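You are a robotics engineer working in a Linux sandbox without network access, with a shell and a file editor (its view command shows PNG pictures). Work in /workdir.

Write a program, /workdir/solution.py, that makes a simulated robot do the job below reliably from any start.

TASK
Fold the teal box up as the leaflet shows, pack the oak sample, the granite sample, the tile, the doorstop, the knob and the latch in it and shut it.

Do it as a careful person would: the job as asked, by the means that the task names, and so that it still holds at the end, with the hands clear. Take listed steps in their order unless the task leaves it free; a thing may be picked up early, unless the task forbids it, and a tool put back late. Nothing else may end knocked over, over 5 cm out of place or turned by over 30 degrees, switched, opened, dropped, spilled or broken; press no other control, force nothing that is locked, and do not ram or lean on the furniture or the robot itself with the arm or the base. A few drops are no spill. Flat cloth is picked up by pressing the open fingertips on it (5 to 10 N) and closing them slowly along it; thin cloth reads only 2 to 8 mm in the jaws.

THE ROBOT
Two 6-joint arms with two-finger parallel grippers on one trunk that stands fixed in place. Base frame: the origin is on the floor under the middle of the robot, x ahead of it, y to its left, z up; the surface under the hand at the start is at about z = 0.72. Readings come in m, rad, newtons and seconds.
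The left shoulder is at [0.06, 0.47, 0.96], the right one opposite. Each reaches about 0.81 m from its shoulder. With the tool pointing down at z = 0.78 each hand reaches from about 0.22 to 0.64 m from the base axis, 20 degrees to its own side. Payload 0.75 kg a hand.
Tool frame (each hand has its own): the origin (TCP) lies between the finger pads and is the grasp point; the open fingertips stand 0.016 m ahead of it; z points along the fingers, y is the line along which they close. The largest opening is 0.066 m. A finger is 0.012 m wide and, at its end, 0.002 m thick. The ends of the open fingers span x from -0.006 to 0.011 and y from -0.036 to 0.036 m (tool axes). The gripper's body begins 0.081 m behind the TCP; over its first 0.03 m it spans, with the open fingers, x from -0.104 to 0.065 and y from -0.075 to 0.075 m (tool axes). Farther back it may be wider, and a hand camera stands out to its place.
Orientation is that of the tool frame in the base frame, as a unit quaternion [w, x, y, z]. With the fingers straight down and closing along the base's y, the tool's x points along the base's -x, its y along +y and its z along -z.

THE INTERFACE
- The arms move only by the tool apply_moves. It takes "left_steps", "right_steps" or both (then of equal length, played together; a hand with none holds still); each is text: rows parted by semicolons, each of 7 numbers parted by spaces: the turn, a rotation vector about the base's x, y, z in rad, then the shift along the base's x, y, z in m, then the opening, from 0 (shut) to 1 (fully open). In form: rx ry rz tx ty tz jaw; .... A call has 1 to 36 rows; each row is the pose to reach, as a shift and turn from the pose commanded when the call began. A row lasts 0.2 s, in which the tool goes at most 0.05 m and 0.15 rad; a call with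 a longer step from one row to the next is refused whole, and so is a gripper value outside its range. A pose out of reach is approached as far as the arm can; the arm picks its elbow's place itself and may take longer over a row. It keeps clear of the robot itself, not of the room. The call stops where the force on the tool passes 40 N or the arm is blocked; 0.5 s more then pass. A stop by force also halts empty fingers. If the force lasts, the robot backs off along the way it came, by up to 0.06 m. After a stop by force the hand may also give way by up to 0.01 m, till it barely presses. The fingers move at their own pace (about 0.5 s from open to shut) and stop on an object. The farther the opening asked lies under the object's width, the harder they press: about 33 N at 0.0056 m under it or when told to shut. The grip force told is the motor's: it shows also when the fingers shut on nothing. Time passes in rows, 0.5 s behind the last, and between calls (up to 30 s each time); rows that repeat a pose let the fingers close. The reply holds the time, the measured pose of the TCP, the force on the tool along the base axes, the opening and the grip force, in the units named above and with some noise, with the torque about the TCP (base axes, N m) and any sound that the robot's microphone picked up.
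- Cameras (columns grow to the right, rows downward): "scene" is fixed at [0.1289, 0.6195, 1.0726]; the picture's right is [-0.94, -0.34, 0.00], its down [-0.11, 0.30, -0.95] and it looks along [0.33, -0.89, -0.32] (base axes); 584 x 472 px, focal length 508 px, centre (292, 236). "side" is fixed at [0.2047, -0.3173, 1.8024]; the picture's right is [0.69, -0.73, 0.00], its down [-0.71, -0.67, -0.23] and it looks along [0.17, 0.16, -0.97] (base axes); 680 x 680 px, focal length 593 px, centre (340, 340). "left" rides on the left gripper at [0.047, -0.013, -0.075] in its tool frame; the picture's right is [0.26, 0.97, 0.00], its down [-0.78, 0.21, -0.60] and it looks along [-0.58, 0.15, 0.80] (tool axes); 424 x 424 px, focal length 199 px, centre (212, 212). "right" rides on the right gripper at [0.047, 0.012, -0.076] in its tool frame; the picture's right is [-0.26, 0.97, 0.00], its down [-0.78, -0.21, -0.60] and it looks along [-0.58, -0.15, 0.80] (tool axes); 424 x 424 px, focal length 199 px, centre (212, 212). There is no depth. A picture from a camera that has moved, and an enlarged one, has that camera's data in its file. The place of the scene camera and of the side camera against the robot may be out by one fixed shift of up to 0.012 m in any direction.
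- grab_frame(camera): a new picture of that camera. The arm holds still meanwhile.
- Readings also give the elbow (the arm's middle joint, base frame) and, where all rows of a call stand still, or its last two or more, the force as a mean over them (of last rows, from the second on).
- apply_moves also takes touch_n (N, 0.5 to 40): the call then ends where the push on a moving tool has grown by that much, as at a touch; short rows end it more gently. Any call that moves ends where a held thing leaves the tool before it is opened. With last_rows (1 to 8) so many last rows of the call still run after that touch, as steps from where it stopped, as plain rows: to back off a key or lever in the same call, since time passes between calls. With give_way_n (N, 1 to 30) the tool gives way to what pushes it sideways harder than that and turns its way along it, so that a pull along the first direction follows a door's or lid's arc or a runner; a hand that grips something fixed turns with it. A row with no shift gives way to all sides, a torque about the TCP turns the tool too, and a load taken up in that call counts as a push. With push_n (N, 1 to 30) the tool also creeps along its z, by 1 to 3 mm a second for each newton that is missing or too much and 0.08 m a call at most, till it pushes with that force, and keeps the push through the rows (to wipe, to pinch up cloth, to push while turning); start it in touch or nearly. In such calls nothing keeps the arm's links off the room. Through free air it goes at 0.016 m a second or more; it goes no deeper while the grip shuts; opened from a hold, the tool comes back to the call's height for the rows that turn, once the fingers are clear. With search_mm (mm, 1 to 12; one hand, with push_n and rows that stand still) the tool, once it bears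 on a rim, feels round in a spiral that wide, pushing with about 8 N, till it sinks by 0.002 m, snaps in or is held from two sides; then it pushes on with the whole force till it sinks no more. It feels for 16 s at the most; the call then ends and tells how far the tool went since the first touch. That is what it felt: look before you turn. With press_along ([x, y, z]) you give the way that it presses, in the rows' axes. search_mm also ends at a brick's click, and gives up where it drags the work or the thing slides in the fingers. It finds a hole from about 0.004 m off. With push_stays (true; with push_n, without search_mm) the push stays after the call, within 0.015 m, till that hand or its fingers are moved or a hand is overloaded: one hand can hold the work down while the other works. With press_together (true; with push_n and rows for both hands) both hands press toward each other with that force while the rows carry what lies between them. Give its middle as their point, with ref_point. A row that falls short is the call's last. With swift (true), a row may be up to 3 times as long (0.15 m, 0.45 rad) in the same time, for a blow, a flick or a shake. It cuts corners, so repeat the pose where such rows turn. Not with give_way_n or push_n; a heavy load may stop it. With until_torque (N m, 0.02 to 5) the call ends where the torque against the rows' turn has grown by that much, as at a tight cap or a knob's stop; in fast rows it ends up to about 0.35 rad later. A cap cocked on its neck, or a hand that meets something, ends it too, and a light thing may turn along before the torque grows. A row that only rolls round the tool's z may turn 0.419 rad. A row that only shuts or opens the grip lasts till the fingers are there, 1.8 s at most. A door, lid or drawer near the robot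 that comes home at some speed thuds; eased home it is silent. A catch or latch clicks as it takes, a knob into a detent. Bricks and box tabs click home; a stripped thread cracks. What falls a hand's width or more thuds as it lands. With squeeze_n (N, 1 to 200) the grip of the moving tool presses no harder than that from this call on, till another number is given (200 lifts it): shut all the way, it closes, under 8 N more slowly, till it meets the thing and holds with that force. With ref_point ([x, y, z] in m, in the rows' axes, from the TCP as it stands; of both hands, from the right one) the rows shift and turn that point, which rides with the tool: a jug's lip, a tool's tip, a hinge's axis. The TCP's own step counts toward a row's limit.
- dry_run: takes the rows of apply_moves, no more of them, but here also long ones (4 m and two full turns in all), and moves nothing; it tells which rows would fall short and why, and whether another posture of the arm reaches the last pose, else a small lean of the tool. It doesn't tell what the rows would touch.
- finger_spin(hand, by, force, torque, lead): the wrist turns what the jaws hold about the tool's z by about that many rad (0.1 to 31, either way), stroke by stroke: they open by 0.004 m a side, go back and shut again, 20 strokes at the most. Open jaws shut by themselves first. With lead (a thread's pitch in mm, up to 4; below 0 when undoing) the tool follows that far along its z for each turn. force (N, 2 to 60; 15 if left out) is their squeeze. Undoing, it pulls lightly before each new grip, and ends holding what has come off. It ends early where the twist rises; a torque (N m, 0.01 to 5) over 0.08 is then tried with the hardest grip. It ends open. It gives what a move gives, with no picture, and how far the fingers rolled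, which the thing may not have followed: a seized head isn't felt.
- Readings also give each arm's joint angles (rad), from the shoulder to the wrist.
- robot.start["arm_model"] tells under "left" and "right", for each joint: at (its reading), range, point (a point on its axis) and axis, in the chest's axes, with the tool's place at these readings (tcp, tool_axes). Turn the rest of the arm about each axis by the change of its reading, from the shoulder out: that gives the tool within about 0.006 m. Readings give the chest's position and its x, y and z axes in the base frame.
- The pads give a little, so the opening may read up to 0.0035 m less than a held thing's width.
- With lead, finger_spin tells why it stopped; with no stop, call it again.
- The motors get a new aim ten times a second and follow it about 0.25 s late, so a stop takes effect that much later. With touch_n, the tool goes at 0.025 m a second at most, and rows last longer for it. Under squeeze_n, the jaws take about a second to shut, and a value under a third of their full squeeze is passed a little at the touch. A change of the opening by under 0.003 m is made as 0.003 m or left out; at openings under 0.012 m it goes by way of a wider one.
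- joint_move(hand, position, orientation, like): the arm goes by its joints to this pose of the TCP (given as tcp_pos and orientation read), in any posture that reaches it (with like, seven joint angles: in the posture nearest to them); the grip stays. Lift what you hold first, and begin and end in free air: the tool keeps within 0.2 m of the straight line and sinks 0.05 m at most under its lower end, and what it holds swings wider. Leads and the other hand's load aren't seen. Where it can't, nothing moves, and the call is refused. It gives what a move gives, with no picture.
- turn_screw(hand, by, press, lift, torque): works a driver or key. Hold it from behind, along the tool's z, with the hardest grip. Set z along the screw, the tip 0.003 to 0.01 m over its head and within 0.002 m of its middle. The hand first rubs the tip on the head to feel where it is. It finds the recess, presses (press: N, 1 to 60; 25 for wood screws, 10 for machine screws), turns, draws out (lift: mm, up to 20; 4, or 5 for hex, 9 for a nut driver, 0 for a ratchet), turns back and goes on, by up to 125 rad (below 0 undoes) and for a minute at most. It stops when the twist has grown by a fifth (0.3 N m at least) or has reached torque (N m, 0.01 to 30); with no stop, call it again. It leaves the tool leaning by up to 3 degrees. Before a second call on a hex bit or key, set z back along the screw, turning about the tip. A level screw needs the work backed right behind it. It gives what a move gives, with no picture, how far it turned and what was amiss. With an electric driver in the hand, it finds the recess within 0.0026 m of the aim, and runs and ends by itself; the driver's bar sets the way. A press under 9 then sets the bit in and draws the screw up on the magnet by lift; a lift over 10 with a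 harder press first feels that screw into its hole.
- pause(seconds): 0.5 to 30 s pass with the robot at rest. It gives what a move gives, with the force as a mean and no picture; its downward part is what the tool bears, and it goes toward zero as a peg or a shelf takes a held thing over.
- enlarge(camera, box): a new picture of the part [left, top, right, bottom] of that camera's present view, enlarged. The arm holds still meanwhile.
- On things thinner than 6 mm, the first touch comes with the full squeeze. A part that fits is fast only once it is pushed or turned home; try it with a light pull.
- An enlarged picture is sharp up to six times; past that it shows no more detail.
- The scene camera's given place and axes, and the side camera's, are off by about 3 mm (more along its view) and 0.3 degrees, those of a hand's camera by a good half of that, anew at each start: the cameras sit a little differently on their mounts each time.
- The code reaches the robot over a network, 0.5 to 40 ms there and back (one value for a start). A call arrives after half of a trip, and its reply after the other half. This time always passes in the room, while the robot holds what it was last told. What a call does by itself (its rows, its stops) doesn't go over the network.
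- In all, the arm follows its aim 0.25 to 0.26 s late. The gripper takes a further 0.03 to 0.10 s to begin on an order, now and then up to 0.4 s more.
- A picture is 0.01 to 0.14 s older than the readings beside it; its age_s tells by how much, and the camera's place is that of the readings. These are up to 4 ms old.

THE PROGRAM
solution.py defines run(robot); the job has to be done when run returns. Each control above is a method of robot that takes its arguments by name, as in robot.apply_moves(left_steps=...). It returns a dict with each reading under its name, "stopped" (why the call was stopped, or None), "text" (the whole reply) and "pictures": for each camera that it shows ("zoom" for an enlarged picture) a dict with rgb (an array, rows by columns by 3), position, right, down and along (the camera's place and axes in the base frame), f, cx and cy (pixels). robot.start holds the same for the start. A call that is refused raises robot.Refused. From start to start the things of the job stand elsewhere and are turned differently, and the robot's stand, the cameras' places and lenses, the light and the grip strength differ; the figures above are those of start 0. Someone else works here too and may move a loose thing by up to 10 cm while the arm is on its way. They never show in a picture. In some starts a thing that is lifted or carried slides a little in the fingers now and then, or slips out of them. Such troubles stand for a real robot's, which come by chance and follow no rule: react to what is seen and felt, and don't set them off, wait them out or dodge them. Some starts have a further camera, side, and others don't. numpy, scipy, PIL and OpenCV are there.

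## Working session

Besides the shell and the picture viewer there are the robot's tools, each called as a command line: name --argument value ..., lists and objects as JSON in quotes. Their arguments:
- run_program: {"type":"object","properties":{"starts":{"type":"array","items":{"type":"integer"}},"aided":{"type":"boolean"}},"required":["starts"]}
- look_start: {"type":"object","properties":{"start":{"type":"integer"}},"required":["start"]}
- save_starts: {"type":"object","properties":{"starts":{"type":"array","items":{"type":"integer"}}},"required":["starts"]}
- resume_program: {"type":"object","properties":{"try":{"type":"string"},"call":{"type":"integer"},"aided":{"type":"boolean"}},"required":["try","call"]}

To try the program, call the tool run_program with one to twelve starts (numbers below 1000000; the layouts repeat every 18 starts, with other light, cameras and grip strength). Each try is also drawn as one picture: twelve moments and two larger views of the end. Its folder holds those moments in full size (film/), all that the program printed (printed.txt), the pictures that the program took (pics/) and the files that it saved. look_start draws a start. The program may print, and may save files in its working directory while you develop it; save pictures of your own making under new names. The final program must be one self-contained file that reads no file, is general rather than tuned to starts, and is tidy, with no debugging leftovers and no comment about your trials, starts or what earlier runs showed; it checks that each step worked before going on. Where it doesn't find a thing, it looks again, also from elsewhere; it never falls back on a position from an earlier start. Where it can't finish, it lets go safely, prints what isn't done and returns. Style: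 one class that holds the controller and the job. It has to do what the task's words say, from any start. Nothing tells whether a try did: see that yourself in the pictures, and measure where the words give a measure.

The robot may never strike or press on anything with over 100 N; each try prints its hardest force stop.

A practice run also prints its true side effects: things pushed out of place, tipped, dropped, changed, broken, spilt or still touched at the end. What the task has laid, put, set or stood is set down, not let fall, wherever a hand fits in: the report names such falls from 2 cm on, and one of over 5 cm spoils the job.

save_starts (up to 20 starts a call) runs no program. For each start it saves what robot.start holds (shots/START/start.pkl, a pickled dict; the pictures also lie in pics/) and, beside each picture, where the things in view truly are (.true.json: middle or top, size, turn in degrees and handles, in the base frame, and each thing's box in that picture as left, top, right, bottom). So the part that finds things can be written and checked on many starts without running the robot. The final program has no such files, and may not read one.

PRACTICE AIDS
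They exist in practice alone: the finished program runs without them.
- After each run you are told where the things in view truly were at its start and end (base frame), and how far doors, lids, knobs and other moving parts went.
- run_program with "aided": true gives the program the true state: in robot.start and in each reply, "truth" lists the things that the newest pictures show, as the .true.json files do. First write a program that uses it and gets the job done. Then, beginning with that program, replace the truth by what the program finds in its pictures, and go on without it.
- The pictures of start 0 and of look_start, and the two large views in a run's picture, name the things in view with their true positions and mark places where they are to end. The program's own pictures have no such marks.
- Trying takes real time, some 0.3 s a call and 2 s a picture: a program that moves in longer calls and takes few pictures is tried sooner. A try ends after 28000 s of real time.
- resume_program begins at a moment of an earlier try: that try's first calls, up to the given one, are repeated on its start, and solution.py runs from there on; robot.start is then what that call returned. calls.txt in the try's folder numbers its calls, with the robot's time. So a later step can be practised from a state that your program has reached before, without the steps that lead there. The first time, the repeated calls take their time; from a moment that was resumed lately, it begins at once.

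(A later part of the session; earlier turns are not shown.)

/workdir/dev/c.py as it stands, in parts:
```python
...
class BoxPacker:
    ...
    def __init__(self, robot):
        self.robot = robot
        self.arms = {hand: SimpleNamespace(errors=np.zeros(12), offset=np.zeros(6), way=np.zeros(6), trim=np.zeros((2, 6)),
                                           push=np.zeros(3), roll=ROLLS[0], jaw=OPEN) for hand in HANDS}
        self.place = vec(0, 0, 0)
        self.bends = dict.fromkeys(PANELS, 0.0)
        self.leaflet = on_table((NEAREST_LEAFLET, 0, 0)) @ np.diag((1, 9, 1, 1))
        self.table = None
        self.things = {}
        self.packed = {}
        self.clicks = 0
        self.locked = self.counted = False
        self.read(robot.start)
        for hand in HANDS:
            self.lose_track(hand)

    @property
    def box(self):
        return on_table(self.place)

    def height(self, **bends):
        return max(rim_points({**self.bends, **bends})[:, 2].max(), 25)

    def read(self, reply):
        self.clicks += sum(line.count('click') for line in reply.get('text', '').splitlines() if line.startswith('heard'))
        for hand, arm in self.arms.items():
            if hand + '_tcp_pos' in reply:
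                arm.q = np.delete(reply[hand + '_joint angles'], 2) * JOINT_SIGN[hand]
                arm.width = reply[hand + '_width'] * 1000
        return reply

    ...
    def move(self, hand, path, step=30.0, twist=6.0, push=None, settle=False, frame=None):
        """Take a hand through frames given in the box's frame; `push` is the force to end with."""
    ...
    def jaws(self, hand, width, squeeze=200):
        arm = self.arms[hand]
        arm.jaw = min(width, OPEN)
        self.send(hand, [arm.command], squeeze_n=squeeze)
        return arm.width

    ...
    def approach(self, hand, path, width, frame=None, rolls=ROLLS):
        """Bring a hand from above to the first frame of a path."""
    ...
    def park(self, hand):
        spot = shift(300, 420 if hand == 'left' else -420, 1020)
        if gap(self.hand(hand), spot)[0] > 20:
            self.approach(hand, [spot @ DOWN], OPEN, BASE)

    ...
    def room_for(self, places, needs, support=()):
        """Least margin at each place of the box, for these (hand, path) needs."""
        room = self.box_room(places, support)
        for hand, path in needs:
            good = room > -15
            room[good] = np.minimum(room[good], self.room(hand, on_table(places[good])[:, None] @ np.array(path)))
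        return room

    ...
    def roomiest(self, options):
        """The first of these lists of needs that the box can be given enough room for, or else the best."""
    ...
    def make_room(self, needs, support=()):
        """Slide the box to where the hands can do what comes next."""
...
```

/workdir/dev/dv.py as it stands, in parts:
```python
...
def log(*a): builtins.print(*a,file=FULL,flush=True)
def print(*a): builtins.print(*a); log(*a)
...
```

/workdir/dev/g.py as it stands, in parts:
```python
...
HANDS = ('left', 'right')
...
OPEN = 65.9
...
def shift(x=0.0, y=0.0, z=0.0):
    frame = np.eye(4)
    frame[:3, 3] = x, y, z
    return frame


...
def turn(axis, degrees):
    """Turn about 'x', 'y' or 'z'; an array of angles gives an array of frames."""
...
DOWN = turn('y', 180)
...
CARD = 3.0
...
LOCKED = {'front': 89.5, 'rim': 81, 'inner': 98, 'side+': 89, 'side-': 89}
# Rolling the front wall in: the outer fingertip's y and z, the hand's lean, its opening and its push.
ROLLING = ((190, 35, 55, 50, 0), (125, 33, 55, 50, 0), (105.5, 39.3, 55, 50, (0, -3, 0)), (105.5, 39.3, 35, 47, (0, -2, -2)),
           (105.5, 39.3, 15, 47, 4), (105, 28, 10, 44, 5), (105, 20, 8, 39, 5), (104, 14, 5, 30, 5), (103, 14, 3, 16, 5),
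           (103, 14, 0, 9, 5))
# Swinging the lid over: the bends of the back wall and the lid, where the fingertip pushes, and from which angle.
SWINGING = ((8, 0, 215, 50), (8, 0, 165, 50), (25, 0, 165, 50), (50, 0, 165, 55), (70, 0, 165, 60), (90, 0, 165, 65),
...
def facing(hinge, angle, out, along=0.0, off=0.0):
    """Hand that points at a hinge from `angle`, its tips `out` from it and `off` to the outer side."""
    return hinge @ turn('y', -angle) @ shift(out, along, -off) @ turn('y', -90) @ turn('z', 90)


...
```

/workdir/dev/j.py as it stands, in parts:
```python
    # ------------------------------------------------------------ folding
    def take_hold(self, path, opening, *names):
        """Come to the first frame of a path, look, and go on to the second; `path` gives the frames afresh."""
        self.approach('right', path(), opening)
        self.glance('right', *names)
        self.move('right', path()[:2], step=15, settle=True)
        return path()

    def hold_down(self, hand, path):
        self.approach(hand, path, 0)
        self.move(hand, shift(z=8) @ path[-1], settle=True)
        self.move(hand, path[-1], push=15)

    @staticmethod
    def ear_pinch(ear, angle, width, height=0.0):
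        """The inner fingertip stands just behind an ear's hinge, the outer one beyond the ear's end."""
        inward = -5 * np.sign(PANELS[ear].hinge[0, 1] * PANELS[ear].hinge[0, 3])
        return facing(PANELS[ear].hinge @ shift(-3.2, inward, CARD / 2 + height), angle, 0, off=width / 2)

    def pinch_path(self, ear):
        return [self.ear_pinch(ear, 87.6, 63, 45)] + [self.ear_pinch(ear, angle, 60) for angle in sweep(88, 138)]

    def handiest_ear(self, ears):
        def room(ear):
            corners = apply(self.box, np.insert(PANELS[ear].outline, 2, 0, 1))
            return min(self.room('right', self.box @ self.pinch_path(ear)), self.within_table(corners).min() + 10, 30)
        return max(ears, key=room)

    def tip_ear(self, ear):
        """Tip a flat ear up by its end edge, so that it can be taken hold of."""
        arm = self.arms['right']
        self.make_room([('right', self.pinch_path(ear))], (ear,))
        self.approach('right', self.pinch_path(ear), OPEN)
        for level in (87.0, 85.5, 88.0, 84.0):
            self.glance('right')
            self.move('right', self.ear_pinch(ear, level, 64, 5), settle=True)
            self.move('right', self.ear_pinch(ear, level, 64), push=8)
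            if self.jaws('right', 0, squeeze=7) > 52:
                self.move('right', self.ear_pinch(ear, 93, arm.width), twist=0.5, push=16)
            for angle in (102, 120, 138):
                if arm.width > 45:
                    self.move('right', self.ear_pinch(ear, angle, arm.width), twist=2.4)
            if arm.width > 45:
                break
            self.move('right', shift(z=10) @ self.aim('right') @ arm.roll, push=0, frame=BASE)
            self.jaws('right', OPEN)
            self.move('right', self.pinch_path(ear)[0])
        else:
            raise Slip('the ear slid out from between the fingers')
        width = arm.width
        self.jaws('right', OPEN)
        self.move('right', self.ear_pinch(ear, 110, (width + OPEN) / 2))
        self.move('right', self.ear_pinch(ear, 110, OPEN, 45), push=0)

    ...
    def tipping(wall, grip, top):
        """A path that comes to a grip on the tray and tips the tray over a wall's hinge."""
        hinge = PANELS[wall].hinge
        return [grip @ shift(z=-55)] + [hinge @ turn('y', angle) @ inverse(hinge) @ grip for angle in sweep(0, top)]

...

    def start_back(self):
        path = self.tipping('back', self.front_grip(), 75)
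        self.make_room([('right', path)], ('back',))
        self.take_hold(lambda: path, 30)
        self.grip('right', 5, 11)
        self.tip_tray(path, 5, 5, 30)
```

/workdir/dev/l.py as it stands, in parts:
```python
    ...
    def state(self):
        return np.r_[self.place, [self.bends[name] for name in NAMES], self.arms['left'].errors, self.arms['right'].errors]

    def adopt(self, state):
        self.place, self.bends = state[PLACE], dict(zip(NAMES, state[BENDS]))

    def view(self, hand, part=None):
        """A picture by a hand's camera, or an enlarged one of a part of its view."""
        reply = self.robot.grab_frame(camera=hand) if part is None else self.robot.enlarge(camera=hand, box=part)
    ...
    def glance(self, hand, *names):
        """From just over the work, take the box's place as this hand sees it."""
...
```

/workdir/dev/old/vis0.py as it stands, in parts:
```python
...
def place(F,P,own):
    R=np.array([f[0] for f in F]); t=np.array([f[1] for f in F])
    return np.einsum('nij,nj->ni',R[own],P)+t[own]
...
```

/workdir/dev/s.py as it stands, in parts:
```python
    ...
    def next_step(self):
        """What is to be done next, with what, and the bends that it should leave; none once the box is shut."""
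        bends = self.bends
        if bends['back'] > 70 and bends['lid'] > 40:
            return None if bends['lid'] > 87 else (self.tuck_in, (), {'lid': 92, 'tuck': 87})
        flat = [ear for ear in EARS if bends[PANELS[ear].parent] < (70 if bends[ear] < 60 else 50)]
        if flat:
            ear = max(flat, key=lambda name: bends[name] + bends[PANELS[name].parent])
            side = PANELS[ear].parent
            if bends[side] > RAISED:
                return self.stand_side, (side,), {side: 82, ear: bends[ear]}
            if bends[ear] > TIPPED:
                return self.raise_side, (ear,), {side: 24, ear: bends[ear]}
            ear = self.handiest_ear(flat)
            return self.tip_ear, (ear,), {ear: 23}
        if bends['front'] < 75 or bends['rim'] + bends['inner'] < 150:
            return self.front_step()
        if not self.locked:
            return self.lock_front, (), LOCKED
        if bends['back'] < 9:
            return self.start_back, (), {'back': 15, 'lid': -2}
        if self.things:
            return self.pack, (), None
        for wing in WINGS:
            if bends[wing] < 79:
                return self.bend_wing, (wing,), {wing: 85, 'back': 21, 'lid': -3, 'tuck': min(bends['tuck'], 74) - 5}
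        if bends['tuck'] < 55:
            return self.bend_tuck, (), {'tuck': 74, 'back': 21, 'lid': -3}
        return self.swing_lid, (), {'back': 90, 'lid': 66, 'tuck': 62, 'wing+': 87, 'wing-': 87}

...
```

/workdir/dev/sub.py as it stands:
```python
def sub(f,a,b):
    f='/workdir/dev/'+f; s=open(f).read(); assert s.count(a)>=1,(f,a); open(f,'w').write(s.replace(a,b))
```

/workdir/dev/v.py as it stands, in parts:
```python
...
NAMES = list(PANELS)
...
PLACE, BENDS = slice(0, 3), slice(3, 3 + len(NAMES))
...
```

resume_program --try "runs/050_start6" --call 309 --aided true

```text
start 6: the program ran to its end; ended at 902 s after 179 calls; force stops 0; side effects: none; picture: runs/052_start6/film.png
truly, at the start (base frame, m): teal box middle [0.447, -0.156, 0.721], turned -170.0 degrees; oak sample middle [0.268, 0.173, 0.729], turned -67.0 degrees; teal box inside top [0.447, -0.158, 0.723], turned -170.0 degrees; granite sample middle [0.565, 0.218, 0.729], turned -100.0 degrees; tile middle [0.437, 0.289, 0.729], turned 39.0 degrees; doorstop middle [0.36, 0.123, 0.731], turned -65.0 degrees; knob middle [0.588, 0.107, 0.731], turned -72.0 degrees; latch middle [0.464, 0.148, 0.73], turned 172.0 degrees; teal box right front ear middle [0.306, -0.051, 0.721], turned to -0.0 degrees (shut 90.0, open 0.0); teal box right side middle [0.327, -0.177, 0.721], turned to 0.0 degrees (shut 90.0, open 0.0); teal box front wall middle [0.425, -0.032, 0.721], turned to -0.0 degrees (shut 90.0, open 0.0); teal box wall top middle [0.421, -0.004, 0.721], turned to -0.0 degrees (shut 90.0, open 0.0); teal box inner wall middle [0.416, 0.023, 0.721], turned to 0.0 degrees (shut 90.0, open 0.0); teal box right back ear middle [0.349, -0.301, 0.721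], turned to 0.0 degrees (shut 90.0, open 0.0); teal box back wall middle [0.468, -0.281, 0.721], turned to -0.0 degrees (shut 90.0, open 0.0); teal box left front ear middle [0.544, -0.01, 0.721], turned to -0.0 degrees (shut 90.0, open 0.0)
truly, at the end (base frame, m): teal box middle [0.352, -0.122, 0.721], turned 173.0 degrees; oak sample middle [0.268, 0.173, 0.729], turned -67.0 degrees; teal box inside top [0.352, -0.124, 0.723], turned 173.0 degrees; granite sample middle [0.565, 0.218, 0.729], turned -100.0 degrees; tile middle [0.437, 0.289, 0.729], turned 39.0 degrees; doorstop middle [0.36, 0.123, 0.731], turned -65.0 degrees; knob middle [0.588, 0.107, 0.731], turned -72.0 degrees; latch middle [0.464, 0.148, 0.73], turned 172.0 degrees; teal box lid middle [0.323, -0.368, 0.721], turned to -0.0 degrees (shut 90.0, open 0.0); teal box lid flap middle [0.31, -0.484, 0.722], turned to 0.0 degrees (shut 90.0, open 0.0); teal box right lid wing middle [0.212, -0.359, 0.722], turned to 0.4 degrees (shut 90.0, open 0.0); teal box left lid wing middle [0.434, -0.384, 0.722], turned to 0.2 degrees (shut 90.0, open 0.0); teal box right back ear middle [0.272, -0.212, 0.747], turned to 90.5 degrees (shut 90.0, open 0.0); teal box back wall middle [0.337, -0.248, 0.721], turned to 0.0 degrees (shut 90.0, open 0.0); teal box left back ear middle [0.41, -0.228, 0.747], turned to 89.7 degrees (shut 90.0, open 0.0); teal box right side middle [0.255, -0.111, 0.746], turned to 88.7 degrees (shut 90.0, open 0.0)
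truly, parts that move: teal box right front ear turns from 90 (shut) to 0 (open) degrees: -0 at the start, -0 to 102.9 on the way, 89.6 at the end; teal box right side turns from 90 (shut) to 0 (open) degrees: 0 at the start, 0 to 91.4 on the way, 88.7 at the end; teal box front wall turns from 90 (shut) to 0 (open) degrees: -0 at the start, -0 to 90.5 on the way, 89.5 at the end; teal box wall top turns from 90 (shut) to 0 (open) degrees: -0 at the start, -0 to 100.6 on the way, 80.3 at the end; teal box inner wall turns from 90 (shut) to 0 (open) degrees: 0 at the start, 0 to 109 on the way, 98.8 at the end; teal box right back ear turns from 90 (shut) to 0 (open) degrees: 0 at the start, 0 to 90.5 on the way, 90.5 at the end; teal box back wall turns from 90 (shut) to 0 (open) degrees: -0 at the start, -0.1 to 0.1 on the way, 0 at the end; teal box left front ear turns from 90 (shut) to 0 (open) degrees: -0 at the start, -0 to 105.7 on the way, 89.6 at the end
309 curl_rim  w2.2 | front 39 rim 56
324 roll_in  w1.9 >[350 -120 -8] w20.5 (368 err[0 -3 -0] rim 74/59 inner 24/36 a[0.99 0.99]) | fe- 89 front 52 rim 59 inner 36
368 roll_in  w8.4 (395 err[0 -2 -0] rim 110/70 inner 79/108 a[0.99 0.99]) | s- 88 front 90 rim 70 inner 108 s+ 88
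395 lock_front  w8.1 w8.1 w8.1 (427 err[-1 -1 0] fe- 94/87 a[0.99 0.99]) | front 53 rim 55 inner 60
427 roll_in  w8.1 (458 err[0 -3 0] rim 39/78 inner 46/101 a[0.98 0.98]) | front 90 rim 78 inner 101
458 roll_in  <click, click> w8.1 (486 err[0 -4 0] rim 41/80 inner 44/99 a[0.98 0.98]) | 
Not done (roll in keeps failing): the box is not shut; not packed: oak sample, granite sample, tile, doorstop, knob, latch.
END calls 488 t 902 cpu 31 {}
```

```bash
cd /workdir/dev && cat > fl <<'E'
#!/bin/bash
# fl [run] from to : lines of full.txt between two step call numbers (or step names)
R=$(ls -d /workdir/runs/$1* | tail -1); sed -n "/== .*$2/,/== .*$3/p" $R/full.txt | cut -c1-${4:-170} | sed 's/^ *//'
E
chmod +x fl; ./fl 052 309 zzz | grep -v "33[0-9] r" | head -50
```

```text
== 309 curl_rim 
312 glance by[0.4 -0.2 0.3] err[-0.6 2.1 0.6] 
314 r move w25.9 e[0 -1 0] F[3 3 -3] box[0 -2 -1 0] 
315 r jaws 0 w2.2 e[1 -1 2] F[2 3 0] box[0 -2 -1 0] 
316 r move w2.2 e[-1 -1 -2] F[3 1 4] box[0 -2 0 0] front 36 rim 98 inner 5
317 r wait w2.2 e[-3 -1 -3] F[2 2 6] box[-1 -3 1 0] rim 101
318 r move w2.2 e[-3 1 -1] F[-5 -1 1] box[-3 -4 0 0] front 39 rim 56 inner 1
319 r jaws 24 w24.0 e[-3 0 -1] F[1 0 0] box[-3 -4 0 0] 
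320 r move w24.0 e[-2 -2 -1] F[0 0 -2] box[-3 -4 0 0] 
324 survey at[380 -287 17] by[-1 -5 1] err[0.2 -0.5 0.4] agree[0.99 0.99] 
309 curl_rim  w2.2 | front 39 rim 56
== 324 roll_in 
327 glance by[0.5 1.0 -0.1] err[0.7 0.4 0.3] 
341 survey at[351 -120 -7] by[1 0 1] err[-1.1 0.3 -0.4] agree[0.95 0.95] be+ 92/90
345 r move w0.0 e[0 1 0] F[-2 -3 3] box[1 0 0 0] 
346 r move w0.0 e[0 0 1] F[-5 -8 25] box[1 1 0 0] 
349 glance by[-0.2 0.8 0.0] err[-1.3 0.1 -0.4] be+ 92/90
350 l move w49.7 e[1 1 -0] F[-4 4 3] box[1 0 0 0] front 66 rim 67
351 l move w50.0 e[0 2 -0] F[-4 6 3] box[1 0 0 0] front 83 rim 59
352 l move w47.0 e[1 0 2] F[-4 5 4] box[1 0 0 0] fe- 97 front 87 rim 68 inner 4 fe+ 99 s+ 82
353 l move w47.3 e[1 1 -2] F[-4 5 5] box[1 0 0 0] fe- 103 s- 90 front 90 rim 88 inner 7 fe+ 106 s+ 90
354 l move w44.0 e[2 -2 9] F[-5 7 15] box[1 0 0 0] s- 91 rim 89 inner 12 s+ 92
355 l move w42.7 e[2 -4 16] F[-8 10 22] box[1 0 0 0] rim 85 inner 21 fe+ 104
356 l move w28.6 e[-2 -1 -1] F[-5 4 5] box[2 0 0 0] fe- 91 rim 98 inner 54 fe+ 91
357 l move w22.1 e[-1 -3 -1] F[-4 3 4] box[2 0 0 0] fe- 90 rim 96 inner 63 fe+ 90
358 l move w21.3 e[-3 -6 0] F[-2 0 2] box[1 1 0 0] rim 93 inner 68
359 l jaws 0 w20.5 e[-3 -5 0] F[-1 1 3] box[1 1 0 0] rim 89 inner 73 s+ 90
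360 l jaws 30 w31.1 e[-4 -3 -2] F[-5 4 2] box[1 1 0 0] s- 90 rim 92 inner 68
361 l move w30.5 e[0 -1 1] F[0 -1 -3] box[1 1 0 0] s- 83 front 52 rim 59 inner 36 s+ 84
362 r move w0.0 e[-1 0 -1] F[0 1 -4] box[1 0 0 0] 
368 survey at[352 -122 -7] by[2 -3 0] err[0.3 -3.0 -0.1] agree[0.99 0.99] fe- 94/89 front 48/52 rim 74/59 inner 24/36 fe+ 92/89 be+ 92/90
324 roll_in  w1.9 >[350 -120 -8] w20.5 (368 err[0 -3 -0] rim 74/59 inner 24/36 a[0.99 0.99]) | fe- 89 front 52 rim 59 inner 36
== 368 roll_in 
372 r move w0.0 e[1 0 -0] F[-3 -2 2] box[-1 3 0 0] 
373 r move w0.0 e[0 0 1] F[-6 -8 24] box[-1 3 0 0] 
376 glance by[0.0 1.2 0.0] err[0.3 -1.8 -0.1] fe- 94/89 front 47/52 rim 73/59 inner 24/36 fe+ 92/89 be+ 92/90
377 l move w50.2 e[-1 1 -2] F[-4 5 2] box[0 2 0 0] front 55
378 l move w50.2 e[1 1 -2] F[-5 7 4] box[0 2 0 0] fe- 94 front 87 rim 56 fe+ 92
379 l move w47.5 e[1 3 -3] F[-5 7 2] box[0 2 0 0] front 83 fe+ 94
380 l move w47.5 e[2 2 -1] F[-5 6 4] box[-1 3 0 0] fe- 102 front 88 rim 58 inner 42 fe+ 100
381 l move w44.6 e[0 4 -6] F[-5 6 3] box[-1 3 0 0] fe- 89 front 86 rim 77 inner 52 fe+ 89 s+ 88
382 l move w38.6 e[-2 2 -5] F[-6 7 4] box[-1 3 0 0] front 88 rim 83 inner 57
383 l move w30.0 e[-2 1 -4] F[-6 6 3] box[0 3 0 0] rim 89 inner 64
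384 l move w20.5 e[-1 -1 -3] F[-3 4 2] box[0 3 0 0] rim 86 inner 77
385 l move w13.8 e[0 0 -2] F[-4 5 3] box[0 3 0 0] front 89 rim 72 inner 101
386 l jaws 0 w8.4 e[0 2 -2] F[1 1 7] box[0 3 0 0] inner 109
387 l jaws 30 w30.5 e[0 2 -2] F[2 -3 -0] box[0 3 0 0] rim 70
388 l move w30.5 e[1 0 0] F[1 1 -3] box[0 3 0 0] 
389 r move w0.0 e[2 3 1] F[0 0 -3] box[0 1 0 0] s- 88
395 survey at[352 -122 -7] by[0 -1 0] err[0.0 -2.1 -0.0] agree[0.99 0.99] fe- 94/90 front 87/90 rim 110/70 inner 79/108 fe+ 92/90
```

```bash
cd /workdir/dev; ./fl 052 395 zzz | grep -v "survey\|glance" | head -70; cat ../solution.py | grep -c .
```

```text
== 395 lock_front 
401 r move w40.0 e[0 -1 -3] F[0 1 2] box[1 1 0 0] 
402 r jaws 0 w8.1 e[0 -1 -3] F[0 1 6] box[1 -1 0 0] rim 72
403 r jaws 30 w30.2 e[0 -1 -3] F[0 -1 0] box[1 -1 0 0] rim 70
404 r move w30.2 e[0 1 1] F[1 1 -4] box[1 -1 0 0] 
411 r move w40.2 e[-1 2 0] F[7 9 -3] box[2 0 0 0] 
412 r jaws 0 w8.1 e[-1 2 2] F[5 9 -0] box[2 2 0 0] 
413 r jaws 30 w30.2 e[-1 1 1] F[4 7 -4] box[2 2 0 0] 
414 r move w30.2 e[0 5 5] F[0 2 -3] box[2 2 0 0] 
420 r move w40.2 e[0 0 -0] F[-3 -6 2] box[1 2 0 0] 
421 r jaws 0 w8.1 e[1 -1 -0] F[-3 -7 1] box[1 0 0 0] 
422 r jaws 30 w30.2 e[1 0 -0] F[1 2 1] box[1 4 0 0] front 88 inner 83
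423 r move w30.2 e[2 2 5] F[0 2 -2] box[1 -1 0 0] fe- 87 s- 86 front 53 rim 55 inner 60 fe+ 87 s+ 86
395 lock_front  w8.1 w8.1 w8.1 (427 err[-1 -1 0] fe- 94/87 a[0.99 0.99]) | front 53 rim 55 inner 60
== 427 roll_in 
432 r move w0.0 e[1 1 2] F[0 0 -4] box[1 1 0 0] 
433 r move w0.0 e[2 -1 1] F[-5 -9 24] box[1 1 0 0] 
437 l move w50.2 e[0 1 -1] F[-5 5 2] box[1 0 0 0] 
438 l move w50.2 e[2 1 -0] F[-6 6 3] box[1 0 0 0] fe- 101 front 84 rim 50 inner 56 fe+ 90 s+ 84
439 l move w47.5 e[1 3 -2] F[-5 6 2] box[1 0 0 0] fe- 94 front 80 fe+ 88
440 l move w47.5 e[1 2 -2] F[-4 6 5] box[1 0 0 0] fe- 100 front 83 fe+ 96
441 l move w44.6 e[-1 4 -6] F[-5 6 3] box[1 0 0 0] fe- 89 s- 89 rim 59 inner 74 fe+ 89 s+ 89
442 l move w39.7 e[-4 1 -7] F[-2 3 2] box[1 0 0 0] front 85 inner 82
443 l move w29.7 e[-4 1 -7] F[-5 6 2] box[1 1 0 0] front 88 rim 67 inner 88
444 l move w16.2 e[-3 0 -8] F[-2 2 0] box[2 0 0 0] front 89 rim 73 inner 98
STOP stopped in row 3 (left hand): the held thing left the tool; the commanded pose is now the measured one
445 l move w11.6 e[0 0 0] F[4 -6 -0] box[1 1 0 0] rim 76 inner 103
446 r move w0.0 e[3 -1 2] F[4 4 9] box[1 1 0 0] 
447 l jaws 0 w8.1 e[-1 -1 -0] F[3 -3 0] box[1 1 0 0] 
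448 l jaws 30 w30.2 e[-1 -1 -0] F[4 -4 0] box[1 1 0 0] rim 78 inner 101
449 l move w30.2 e[6 -7 15] F[1 -1 -3] box[1 1 0 0] 
450 r move w0.0 e[-2 0 4] F[2 1 -3] box[0 0 0 0] 
427 roll_in  w8.1 (458 err[0 -3 0] rim 39/78 inner 46/101 a[0.98 0.98]) | front 90 rim 78 inner 101
== 458 roll_in 
463 r move w0.0 e[0 -2 0] F[4 2 -5] box[0 3 0 0] 
464 r move w0.0 e[0 0 1] F[-4 -6 24] box[0 4 0 0] 
468 l move w50.0 e[-2 -1 -1] F[-4 3 2] box[2 0 -1 0] 
469 l move w50.2 e[-2 -2 2] F[-5 5 2] box[2 1 -1 0] 
470 l move w47.0 e[-5 -2 -1] F[-5 4 2] box[2 1 -1 0] 
471 l move w47.0 e[-3 4 -7] F[-5 6 2] box[2 1 -1 0] 
472 l move w44.0 e[-3 5 -8] F[-6 6 1] box[2 1 -1 0] 
473 l move w39.2 e[-3 4 -8] F[-4 5 1] box[2 1 -1 0] 
474 l move w30.0 e[-3 4 -8] F[-6 7 2] box[2 1 -1 0] 
475 l move w16.2 e[-3 3 -8] F[-6 8 2] box[2 1 -1 0] 
476 l move w12.4 e[-4 2 -7] F[-5 6 1] box[2 1 -1 0] rim 80 inner 99
! heard: click, click
477 l jaws 0 w8.1 e[-5 1 -7] F[-2 1 5] box[2 1 -1 0] 
478 l jaws 30 w30.2 e[-4 0 -7] F[3 -6 -0] box[2 1 -1 0] 
479 l move w30.2 e[0 0 2] F[1 -2 -3] box[2 1 -1 0] 
480 r move w0.0 e[2 0 5] F[0 0 -3] box[1 0 -1 0] 
458 roll_in  <click, click> w8.1 (486 err[0 -4 0] rim 41/80 inner 44/99 a[0.98 0.98]) | 
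Not done (roll in keeps failing): the box is not shut; not packed: oak sample, granite sample, tile, doorstop, knob, latch.
END calls 488 t 902 cpu 31 {}
1617
```

```bash
cd /workdir/dev && python3 - <<'E'
from sub import sub
s=open('g.py').read()
a=s.index("ROLLING = ("); b=s.index("# Swinging the lid")
open('g.py','w').write(s[:a]+'''ROLLING = ((190, 35, 55, 50, 0), (125, 33, 55, 50, 0), (105.5, 39.3, 55, 50, (0, -3, 0)), (105.5, 39.3, 35, 47, (0, -2, -2)),
           (105.5, 39.3, 15, 47, 4), (105, 28, 10, 44, 5), (105, 20, 8, 39, 5), (104, 14, 5, 30, 4), (103.5, 16, 3, 21, 0),
           (103, 21, 0, 12, 0))
'''+s[b:])
s=open('j.py').read()
a=s.index("    @staticmethod\n    def roll_path"); b=s.index("    def start_back")
new='''    @staticmethod
    def roll_path(aside):
        return [facing(shift(0, y, z) @ turn('y', -aside) @ turn('z', 90), 90 - lean, 0, off=-width / 2)
                for y, z, lean, width, _ in ROLLING]

    def roll_in(self):
        """The right hand holds the floor down; the left one stands the front wall up and rolls its top over the ears."""
        tips = shift(0, -15, CARD) @ turn('x', 28) @ DOWN
        hold = [shift(z=60) @ tips, tips]
        needs = self.roomiest([[('left', self.roll_path(aside)), ('right', hold)] for aside in (0, 15, 30)])
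        path = needs[0][1]
        self.make_room(needs)
        self.hold_down('right', hold)
        self.approach('left', path, 50)
        self.glance('left', 'front', 'rim')
        for frame, (*_, width, push) in zip(path[1:], ROLLING[1:]):
            self.arms['left'].jaw = width
            if not self.rub('left', frame, push):
                self.move('right', tips, push=15)
        self.jaws('left', 0, squeeze=12)
        self.rub('left', shift(0, 1, -9) @ path[-1], 18)
        self.jaws('left', 0)
        self.rub('left', shift(0, 1, -6) @ path[-1], 0)
        self.jaws('left', 30)
        self.move('left', shift(z=70) @ path[-1], push=0)
        self.move('right', hold[0], push=0)

    def rub(self, hand, frame, push):
        """Move with the card between the fingers; the robot stops short of the end if the card gives way."""
        try:
            self.move(hand, frame, step=10, twist=4, push=push)
        except Slip as trouble:
            if 'left the tool' not in str(trouble):
                raise
            return False
        return True

    @staticmethod
    def front_grip(height=26.0):
        return facing(shift(0, 98.1, CARD / 2) @ turn('z', 90), 90, height)

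    def lock_front(self):
        """Press the front wall's tabs down into their slots, and squeeze its layers together till they click."""
        press = [self.front_grip(height) @ turn('z', 90) for height in (75, 51)]
        pinch = [self.front_grip(80), self.front_grip()]
        hand = max(HANDS, key=lambda hand: self.room_for(self.place[None], [(hand, press), (hand, pinch)])[0])
        self.make_room([(hand, press), (hand, pinch)])
        self.park(HANDS[hand == 'left'])
        self.approach(hand, press, OPEN)
        self.glance(hand, 'front')
        self.move(hand, shift(z=8) @ press[1], settle=True)
        self.move(hand, press[1], push=20)
        self.move(hand, press[0], push=0)
        self.take_hold(lambda: pinch, 46, hand=hand)
        self.jaws(hand, 0)
        self.jaws(hand, 30)
        self.move(hand, pinch[0])

'''
open('j.py','w').write(s[:a]+new+s[b:])
sub('j.py','''    def take_hold(self, path, opening, *names):''','''    def take_hold(self, path, opening, *names, hand='right'):''')
sub('j.py','''        self.approach('right', path(), opening)
        self.glance('right', *names)
        self.move('right', path()[:2], step=15, settle=True)''','''        self.approach(hand, path(), opening)
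        self.glance(hand, *names)
        self.move(hand, path()[:2], step=15, settle=True)''')
sub('j.py',"path = self.tipping('back', self.front_grip(), 75)","path = self.tipping('back', self.front_grip(), 75)")
sub('c.py',"        self.locked = self.counted = False\n","        self.counted = False\n")
sub('c.py','''    def height(self''','''    @property
    def locked(self):
        return self.clicks >= 2 and self.bends['front'] > 75

    def height(self''')
sub('s.py',"if bends['front'] < 75 or bends['rim'] + bends['inner'] < 150:","if bends['front'] < 75:")
sub('l.py',"""        self.place, self.bends = state[PLACE], dict(zip(NAMES, state[BENDS]))
""","""        self.place, self.bends = state[PLACE], dict(zip(NAMES, state[BENDS]))
        if self.bends['front'] > 75:  # the front wall stays upright only when it is rolled in
            self.bends.update(rim=LOCKED['rim'], inner=LOCKED['inner'])
""")
E
./mk dev "" 052 324
```

```text
(no output)
```

resume_program --try "runs/052_start6" --call 324 --aided true

```text
start 6: the program ran to its end; ended at 1399 s after 390 calls; force stops 0; side effects: none; picture: runs/053_start6/film.png
truly, at the start (base frame, m): teal box middle [0.447, -0.156, 0.721], turned -170.0 degrees; oak sample middle [0.268, 0.173, 0.729], turned -67.0 degrees; teal box inside top [0.447, -0.158, 0.723], turned -170.0 degrees; granite sample middle [0.565, 0.218, 0.729], turned -100.0 degrees; tile middle [0.437, 0.289, 0.729], turned 39.0 degrees; doorstop middle [0.36, 0.123, 0.731], turned -65.0 degrees; knob middle [0.588, 0.107, 0.731], turned -72.0 degrees; latch middle [0.464, 0.148, 0.73], turned 172.0 degrees; teal box right front ear middle [0.306, -0.051, 0.721], turned to -0.0 degrees (shut 90.0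, open 0.0); teal box right side middle [0.327, -0.177, 0.721], turned to 0.0 degrees (shut 90.0, open 0.0); teal box front wall middle [0.425, -0.032, 0.721], turned to -0.0 degrees (shut 90.0, open 0.0); teal box wall top middle [0.421, -0.004, 0.721], turned to -0.0 degrees (shut 90.0, open 0.0); teal box inner wall middle [0.416, 0.023, 0.721], turned to 0.0 degrees (shut 90.0, open 0.0); teal box right back ear middle [0.349, -0.301, 0.721], turned to 0.0 degrees (shut 90.0, open 0.0); teal box back wall middle [0.468, -0.281, 0.721], turned to -0.0 degrees (shut 90.0, open 0.0); teal box left front ear middle [0.544, -0.01, 0.721], turned to -0.0 degrees (shut 90.0, open 0.0)
truly, at the end (base frame, m): teal box middle [0.347, -0.105, 0.721], turned -172.0 degrees; oak sample middle [0.389, -0.054, 0.732], turned 97.0 degrees; teal box inside top [0.347, -0.106, 0.723], turned -172.0 degrees; granite sample middle [0.291, -0.065, 0.732], turned 98.0 degrees; tile middle [0.305, -0.165, 0.732], turned 98.0 degrees; doorstop middle [0.406, -0.16, 0.734], turned -152.0 degrees; knob middle [0.398, -0.111, 0.734], turned -2.0 degrees; latch middle [0.346, -0.109, 0.733], turned 98.0 degrees; teal box lid flap middle [0.372, -0.292, 0.946], turned to 74.8 degrees (shut 90.0, open 0.0); teal box right lid wing middle [0.274, -0.271, 0.854], turned to 84.1 degrees (shut 90.0, open 0.0); teal box lid middle [0.37, -0.276, 0.844], turned to 29.6 degrees (shut 90.0, open 0.0); teal box left lid wing middle [0.461, -0.246, 0.854], turned to 84.1 degrees (shut 90.0, open 0.0); teal box right back ear middle [0.291, -0.211, 0.747], turned to 90.5 degrees (shut 90.0, open 0.0); teal box back wall middle [0.363, -0.224, 0.737], turned to 40.2 degrees (shut 90.0, open 0.0);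 teal box left back ear middle [0.429, -0.193, 0.747], turned to 90.1 degrees (shut 90.0, open 0.0); teal box right side middle [0.251, -0.117, 0.746], turned to 88.7 degrees (shut 90.0, open 0.0)
truly, parts that move: teal box right front ear turns from 90 (shut) to 0 (open) degrees: -0 at the start, -0 to 102.8 on the way, 89.9 at the end; teal box right side turns from 90 (shut) to 0 (open) degrees: 0 at the start, 0 to 91.2 on the way, 88.7 at the end; teal box front wall turns from 90 (shut) to 0 (open) degrees: -0 at the start, -0 to 90.5 on the way, 89.5 at the end; teal box wall top turns from 90 (shut) to 0 (open) degrees: -0 at the start, -0 to 100.6 on the way, 82.1 at the end; teal box inner wall turns from 90 (shut) to 0 (open) degrees: 0 at the start, 0 to 99.7 on the way, 97 at the end; teal box right back ear turns from 90 (shut) to 0 (open) degrees: 0 at the start, 0 to 90.5 on the way, 90.5 at the end; teal box back wall turns from 90 (shut) to 0 (open) degrees: -0 at the start, -0.1 to 40.2 on the way, 40.2 at the end; teal box left front ear turns from 90 (shut) to 0 (open) degrees: -0 at the start, -0 to 106 on the way, 89.7 at the end
324 roll_in  w1.9 >[350 -120 -8] w15.4 <click, click> w8.1 | s- 89 front 90 rim 81 inner 98 s+ 89
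371 start_back  w8.4 | back 25
387 pack  gran:l[-1 -2 0] w41.3 | 
pack did not work: stopped in row 3 (right hand): the held thing left the tool; the commanded pose is now the measured one
407 pack  door:r[-4 0] w41.6 things oak [1 2 2] tile[0 -1 1] door[2 -0] knob[2 1] latc[1 0 0] | 
436 pack  door:r[-1 -0] w42.1 | 
455 pack  latc:l[-1 0 0] w19.2 | 
pack did not work: the box is not where it was
472 pack  oak :l[0 0 1] w41.3 things oak [0 1 2] tile[-1 0 2] knob[1 0] | 
501 pack  oak :l[-1 -1 1] w41.0 | 
520 pack  w1.9 >[350 -20 8] knob:l[-2 -0] w30.5 | 
pack did not work: the left hand holds 0.0 mm
559 pack  tile:l[0 0 1] w0.0 things tile[-3 -1 1] | 
584 pack  tile:l[0 0 -1] w41.3 | 
606 bend_wing w+ w1.9 | w+ 84 tuck -7
622 bend_wing w- w2.7 | w- 84
638 bend_tuck  w1.9 | tuck 75
654 swing_lid  w1.9 >[340 -100 8] | lid 25
681 swing_lid  | back 36
692 swing_lid  | 
702 swing_lid  | 
Not done (swing lid keeps failing): the box is not shut; not packed: nothing.
END calls 714 t 1399 cpu 55 {'oak ': '49 45 12', 'gran': '-50 47 12', 'tile': '-50 -54 12', 'door': '51 -63 14', 'knob': '50 -13 14', 'latc': '-2 -4 13'}
```

```bash
cd /workdir/dev && ./fl 053 324 start_back | grep -v "33[0-9] r" | head -50
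```

```text
== 324 roll_in 
327 glance by[0.4 0.6 -0.1] err[0.6 0.0 0.3] 
341 survey at[353 -120 -8] by[3 0 0] err[-0.6 -0.2 0.2] agree[0.97 0.97] be+ 92/90
345 r move w0.0 e[0 0 -1] F[1 1 2] box[1 0 0 0] 
346 r move w0.0 e[-1 0 2] F[-8 -11 27] box[2 0 0 0] 
349 glance by[-0.3 1.5 0.0] err[-1.9 0.3 0.2] 
350 l move w49.7 e[1 2 0] F[-3 3 3] box[2 0 0 0] front 65 rim 68
351 l move w50.0 e[0 1 -0] F[-4 6 3] box[3 0 0 0] front 84 rim 59
352 l move w47.0 e[1 -1 1] F[-4 5 4] box[3 0 0 0] fe- 98 front 88 rim 68 inner 4 fe+ 100
353 l move w47.3 e[1 1 -1] F[-4 4 4] box[3 0 0 0] fe- 102 s- 89 front 90 rim 87 inner 7 fe+ 106 s+ 90
354 l move w44.3 e[3 -2 9] F[-8 9 16] box[3 0 0 0] s- 91 rim 89 inner 12 s+ 92
355 l move w42.9 e[2 -4 16] F[-7 8 22] box[3 0 0 0] rim 85 inner 20
356 l move w30.2 e[-3 -1 -1] F[-3 4 4] box[3 0 0 0] fe- 90 rim 98 inner 53 fe+ 91
357 l move w23.0 e[-3 -1 -3] F[-3 3 -1] box[3 0 0 0] inner 62
358 l move w15.4 e[-4 0 -5] F[-4 4 -0] box[3 3 1 0] s- 88 rim 74 inner 95 s+ 88
359 l jaws 0 w15.4 e[-4 1 -5] F[-9 9 -2] box[3 3 1 0] 
360 l move w15.9 e[-3 -1 -1] F[3 -6 19] box[3 3 1 0] 
! heard: click, click
361 l jaws 0 w8.1 e[-3 2 -5] F[-2 1 18] box[3 3 1 0] rim 81 inner 100
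362 l move w8.1 e[-3 4 -7] F[1 -1 -12] box[3 3 1 0] 
363 l jaws 30 w30.2 e[-1 3 -0] F[5 -6 -3] box[3 3 1 0] inner 98
364 l move w30.2 e[0 1 0] F[0 1 -4] box[3 3 1 0] 
365 r move w0.0 e[-1 1 -1] F[-1 -1 -3] box[1 1 1 0] 
371 survey at[354 -119 -7] by[1 0 1] err[-0.1 -1.1 0.2] agree[0.99 0.99] fe- 94/90 be+ 92/90
324 roll_in  w1.9 >[350 -120 -8] w15.4 <click, click> w8.1 | s- 89 front 90 rim 81 inner 98 s+ 89
== 371 start_back 
```

```bash
cd /workdir/dev && ./fl 053 371 "== 436" | grep -v "^[0-9]* [lr] jaws [1-9]" | head -40; ./fl 053 472 501 | head -16; ./fl 053 559 584 | head -14
```

```text
== 371 start_back 
374 glance by[-1.5 0.5 0.1] err[-1.6 -0.6 0.2] fe- 94/90 be+ 92/90
377 r move w30.0 e[0 0 -2] F[-3 -6 1] box[1 1 0 0] 
378 r jaws 0 w8.4 e[1 1 -2] F[-5 -6 1] box[2 0 0 0] 
379 r move w8.6 e[-1 -2 -3] F[2 1 4] box[0 -86 1 70] 
380 r wait w8.6 e[0 -3 -3] F[2 0 5] box[0 -87 1 71] 
381 r move w8.4 e[-3 -1 -0] F[-3 -7 0] box[-2 -2 1 1] 
383 r move w30.5 e[-2 -1 -0] F[0 1 -3] box[-2 -1 1 0] 
387 survey at[348 -121 -6] by[-4 -2 0] err[-1.6 -1.6 -0.4] agree[0.98 0.98] fe- 94/90
371 start_back  w8.4 | back 25
== 387 pack 
392 spot granite sample by[-1.6 -3.7 -0.3] err[-0.9 -2.0 0.1]
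395 l move w65.9 e[3 -1 3] F[2 -1 -4] box[1 2 0 0] back 25
398 l move w65.9 e[-3 0 -1] F[2 -1 2] box[1 2 0 0] 
399 l jaws 0 w41.3 e[-4 2 -4] F[2 -2 4] box[1 2 0 0] 
400 l move w41.3 e[0 2 -0] F[1 1 -4] box[1 2 0 0] 
402 glance by[0.1 0.3 0.0] err[-1.5 -1.3 -0.4] fe- 94/90
404 l move w41.3 e[-1 1 -1] F[0 1 -5] box[1 1 0 0] 
405 l move w41.3 e[1 2 -2] F[-3 7 3] box[1 1 0 0] 
407 l move w50.5 e[3 1 2] F[0 -1 -3] box[1 1 0 0] 
387 pack  gran:l[-1 -2 0] w41.3 | 
== 407 pack 
413 spot doorstop by[-2.1 0.1 0.0] err[-3.6 0.3 65.0]
416 r move w65.9 e[2 1 4] F[0 0 -3] box[1 1 0 0] 
419 r move w65.9 e[0 2 3] F[3 12 -4] box[1 1 0 0] 
420 r jaws 0 w41.6 e[-1 2 3] F[3 6 0] box[1 1 0 0] 
STOP stopped in row 3 (right hand): the held thing left the tool; the commanded pose is now the measured one
421 r move w0.0 e[0 0 0] F[-1 -6 -1] box[1 1 0 0] 
pack did not work: stopped in row 3 (right hand): the held thing left the tool; the commanded pose is now the measured one
422 r move w0.0 e[2 8 20] F[3 10 -2] box[1 1 0 0] 
429 survey at[347 -116 -6] by[-1 4 0] err[-2.8 2.8 -0.4] agree[0.98 0.98] fe- 94/90 be+ 92/90
407 pack  door:r[-4 0] w41.6 things oak [1 2 2] tile[0 -1 1] door[2 -0] knob[2 1] latc[1 0 0] | 
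== 436 pack 
440 spot doorstop by[-3.3 -0.4 0.0] err[-1.4 -0.4 62.0]
442 r move w65.9 e[0 0 -0] F[0 0 2] box[3 -3 0 0] 
445 r move w65.9 e[0 1 3] F[-2 -4 1] box[3 -3 0 0] 
446 r jaws 0 w42.1 e[1 -1 -0] F[-3 -5 3] box[3 -3 0 0] 
447 r move w42.1 e[0 1 -1] F[1 5 -5] box[3 -3 0 0] 
449 glance by[0.2 -2.7 -0.0] err[-2.5 0.1 -0.4] fe- 94/90 be+ 92/90
452 r move w41.3 e[0 0 -0] F[3 6 -5] box[3 0 0 0] 
== 472 pack 
476 spot oak sample by[-1.4 -1.7 -1.1] err[-0.1 -0.1 1.1]
478 l move w65.9 e[0 0 -1] F[5 -5 -4] box[4 0 0 0] 
481 l move w65.9 e[-1 2 0] F[3 -4 -3] box[4 0 0 0] 
482 l jaws 0 w41.3 e[-1 3 0] F[3 -2 -0] box[4 0 0 0] 
483 l move w41.3 e[2 -1 0] F[0 1 -3] box[4 0 0 0] 
485 glance by[0.0 0.0 0.0] err[-3.5 0.2 -0.4] fe- 94/90 be+ 92/90
487 l move w41.3 e[2 -3 1] F[-3 4 3] box[4 0 0 0] 
pack did not work: the box is not where it was
488 l jaws 57 w57.2 e[2 -3 1] F[0 1 -1] box[4 0 0 0] 
489 l move w57.2 e[1 -3 1] F[0 1 -4] box[4 0 0 0] 
494 survey at[348 -117 -6] by[2 2 0] err[-1.8 2.1 -0.3] agree[0.99 0.99] fe- 94/90 be+ 92/90
472 pack  oak :l[0 0 1] w41.3 things oak [0 1 2] tile[-1 0 2] knob[1 0] | 
== 501 pack 
== 559 pack 
564 spot tile by[0.8 0.8 -1.0] err[-0.4 0.4 0.7]
567 l move w65.6 e[-1 1 -1] F[5 -2 -4] box[2 0 0 0] 
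570 l move w65.6 e[0 0 -1] F[-3 2 2] box[2 0 0 0] 
571 l jaws 0 w0.0 e[2 -2 -0] F[-1 1 0] box[2 0 0 0] 
pack did not work: the left hand holds 0.0 mm
572 l move w0.0 e[0 0 1] F[-1 0 -3] box[2 0 0 0] 
577 survey at[353 -24 6] by[1 2 -0] err[-0.8 1.7 0.1] agree[0.99 0.99] fe- 94/90 be+ 92/90
559 pack  tile:l[0 0 1] w0.0 things tile[-3 -1 1] | 
== 584 pack 
```

```bash
cd /workdir/dev && ./fl 053 606 "== 692" | grep -v "^[0-9]* [lr] jaws [1-9]" | head -60; python3 - <<'E'
import pickle,numpy as np
np.set_printoptions(precision=0,suppress=True)
L=pickle.load(open('/workdir/runs/053_start6/log.pkl','rb'))
last={}
for r in L['rec']:
    for n,p in r.get('tt',{}).items():
        if n in last and np.abs(p-last[n]).max()>2: print(r['n'],n,last[n],p)
        last[n]=p
E
```

```text
== 606 bend_wing w+
609 glance by[-1.5 0.4 0.1] err[-1.5 2.1 0.2] fe- 94/90
612 r move w33.8 e[0 -1 1] F[1 0 -4] box[1 -2 0 0] 
613 r jaws 0 w1.9 e[1 0 2] F[-1 1 -1] box[2 -3 0 0] 
614 r move w4.6 e[5 -3 3] F[3 0 3] box[-17 8 8 13] back 20 w+ 139 tuck -15
615 r wait w4.9 e[2 -3 -0] F[2 1 1] box[-24 6 8 12] back 22 lid -2
616 r move w2.2 e[-4 2 -3] F[-5 0 0] box[-29 -5 5 0] back 25 lid -7 w+ 93 tuck -7
618 r move w26.2 e[0 -2 0] F[0 0 -4] box[-29 -5 5 0] 
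622 survey at[324 -31 11] by[-27 -7 5] err[1.3 0.8 -0.0] agree[0.99 0.99] fe- 94/90 be+ 92/90
606 bend_wing w+ w1.9 | w+ 84 tuck -7
== 622 bend_wing w-
625 glance by[-1.0 -1.7 -0.1] err[0.3 -0.8 -0.2] fe- 94/90
628 r move w34.0 e[1 -1 -1] F[2 -2 -5] box[0 1 0 0] 
629 r jaws 0 w2.7 e[0 0 -0] F[2 -2 0] box[0 1 0 0] back 20 lid 1
630 r move w4.3 e[-3 4 2] F[-5 3 1] box[21 12 -7 11] back 23 w- 141 lid -1 tuck -16
631 r wait w4.6 e[-1 2 1] F[-2 2 0] box[35 5 -9 9] back 25
632 r move w1.9 e[4 -2 2] F[-1 2 0] box[27 -10 -4 0] w- 92 lid -6 tuck -8
634 r move w25.9 e[1 -3 2] F[0 1 -4] box[27 -10 -4 0] 
638 survey at[354 -36 7] by[31 -3 -4] err[1.8 2.3 -0.2] agree[0.99 0.99] fe- 94/90 back 22/25 w- 81/84 lid 1/-4
622 bend_wing w- w2.7 | w- 84
== 638 bend_tuck 
641 glance by[-1.0 0.0 0.1] err[0.8 2.3 -0.1] fe- 94/90 back 22/25 w- 81/84 lid -0/-4
644 r move w34.0 e[2 -1 -0] F[4 -2 -2] box[-1 -2 0 0] 
645 r jaws 0 w1.9 e[2 0 0] F[4 -3 -0] box[-1 -1 0 0] back 23 lid -2 tuck 14
646 r move w1.9 e[-1 -3 -0] F[-2 -4 3] box[-2 -1 0 0] lid 0 tuck 125
647 r wait w1.9 e[0 -2 0] F[-1 -3 2] box[-2 -1 0 0] 
648 r move w1.9 e[-3 -1 -1] F[6 2 -2] box[-2 0 -1 0] back 25 tuck 75
650 r move w25.9 e[-3 1 -1] F[0 0 -3] box[-2 0 -1 0] 
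654 survey at[350 -35 6] by[-3 1 -1] err[-1.5 1.1 0.3] agree[0.99 0.99] fe- 94/90
638 bend_tuck  w1.9 | tuck 75
== 654 swing_lid 
657 glance by[-0.4 -0.2 -0.0] err[-1.9 1.0 0.3] fe- 94/90
659 r move w25.9 e[0 -1 0] F[1 0 -2] box[2 -1 0 0] 
660 r jaws 0 w1.9 e[-1 1 1] F[1 -1 -0] box[1 -1 0 0] 
661 r move w1.9 e[-1 1 1] F[0 0 1] box[1 -1 0 0] 
662 r move w1.9 e[7 -2 0] F[5 5 0] box[-8 -69 2 0] 
REACH ["right hand out of reach, approached as far as the arm can: row 1 (row 1: the arm would meet the robot's body; short by 0.007 m and 0.017 rad)"] {'left': '0.41 
663 r move w1.9 e[5 -3 1] F[2 1 3] box[6 -6 0 0] 
665 r move w21.9 e[-1 1 6] F[-1 0 -4] box[6 -6 0 0] 
671 survey at[346 -103 8] by[6 -3 -0] err[-1.1 1.7 -0.4] agree[0.99 0.99] fe- 93/90
674 glance by[0.1 -0.1 -0.0] err[-1.0 1.6 -0.4] fe- 93/90
676 r move w0.0 e[2 -1 1] F[-4 -3 2] box[1 -2 0 0] w- 87 lid 65 w+ 87
677 r move w0.0 e[-1 -2 -2] F[5 3 -1] box[1 -2 0 0] lid 52
681 survey at[348 -106 8] by[2 -3 -0] err[0.6 -1.5 -0.4] agree[0.99 0.99] fe- 93/90 back 31/25 w- 81/84 lid 32/25 w+ 81/84
654 swing_lid  w1.9 >[340 -100 8] | lid 25
== 681 swing_lid 
684 glance by[-0.3 0.2 -0.0] err[0.3 -1.3 -0.5] fe- 93/90 back 33/36 w- 81/84 lid 32/25 w+ 81/84
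686 r move w0.0 e[0 -1 -1] F[-5 -5 1] box[0 1 0 0] back 36 lid 65
687 r move w0.0 e[0 -1 -3] F[5 3 -2] box[0 1 0 0] lid 52
692 survey at[346 -107 8] by[-1 0 0] err[-0.8 -1.6 -0.2] agree[0.94 0.99] fe- 93/90 back 40/36 lid 22/27 w+ 81/84
681 swing_lid  | back 36
== 692 swing_lid 
695 glance by[0.5 -0.2 0.0] err[-0.3 -1.8 -0.2] fe- 93/90 lid 23/27 w+ 81/84
697 r move w0.0 e[0 0 0] F[-4 -4 2] box[1 2 0 0] lid 64
698 r move w0.0 e[-1 -4 -3] F[4 3 -2] box[1 2 0 0] lid 52
702 survey at[347 -105 8] by[0 2 -0] err[0.1 -0.1 -0.2] agree[0.99 0.99] fe- 93/90 back 40/38 lid 26/28 w+ 82/84
692 swing_lid  | 
== 702 swing_lid 
705 glance by[0.4 -0.1 0.0] err[0.4 -0.2 -0.2] fe- 93/90 lid 26/28 w+ 82/84
707 r move w0.0 e[0 -1 -1] F[-4 -3 2] box[0 0 0 0] back 39 lid 65
402 granite sample [ 565.  218. -100.] [305. -65.  83.]
428 doorstop [360. 123. -65.] [356. 126. -62.]
449 doorstop [356. 126. -62.] [ 394. -184. -166.]
466 latch [464. 148. 172.] [ 347. -117.   84.]
476 latch [ 347. -117.   84.] [ 348. -120.   83.]
485 oak sample [268. 173. -67.] [404. -71.  82.]
493 oak sample [404. -71.  82.] [271. 169. -68.]
514 oak sample [271. 169. -68.] [404. -75.  83.]
538 oak sample [403. -77.  83.] [396.  26.  96.]
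538 granite sample [307. -63.  83.] [299.  19.  96.]
538 doorstop [ 393. -186. -166.] [ 411.  -83. -154.]
538 latch [ 348. -120.   83.] [352. -28.  96.]
553 knob [588. 107. -72.] [406. -32.  -4.]
576 tile [437. 289.  39.] [499. 342.  39.]
595 tile [499. 342.  39.] [303. -85.  96.]
605 tile [303. -85.  96.] [309. -85.  96.]
621 oak sample [396.  26.  96.] [363.  22. 100.]
621 granite sample [299.  19.  96.] [266.   7. 101.]
621 tile [309. -85.  96.] [284. -94. 101.]
621 doorstop [ 410.  -83. -154.] [ 385.  -84. -149.]
621 knob [404. -33.  -4.] [374. -36.   0.]
621 latch [352. -28.  96.] [323. -35. 100.]
637 oak sample [363.  22. 100.] [394.  12.  97.]
637 granite sample [266.   7. 101.] [296.   3.  97.]
637 tile [284. -94. 101.] [308. -97.  97.]
637 doorstop [ 385.  -84. -149.] [ 410.  -94. -152.]
637 knob [374. -36.   0.] [402. -45.  -3.]
637 latch [323. -35. 100.] [351. -42.  97.]
670 oak sample [394.  13.  96.] [389. -54.  97.]
670 granite sample [296.   4.  97.] [291. -65.  98.]
670 tile [307. -96.  96.] [ 305. -165.   98.]
670 doorstop [ 408.  -93. -153.] [ 406. -160. -152.]
670 knob [401. -45.  -4.] [ 398. -112.   -2.]
670 latch [350. -41.  96.] [ 346. -109.   98.]
```

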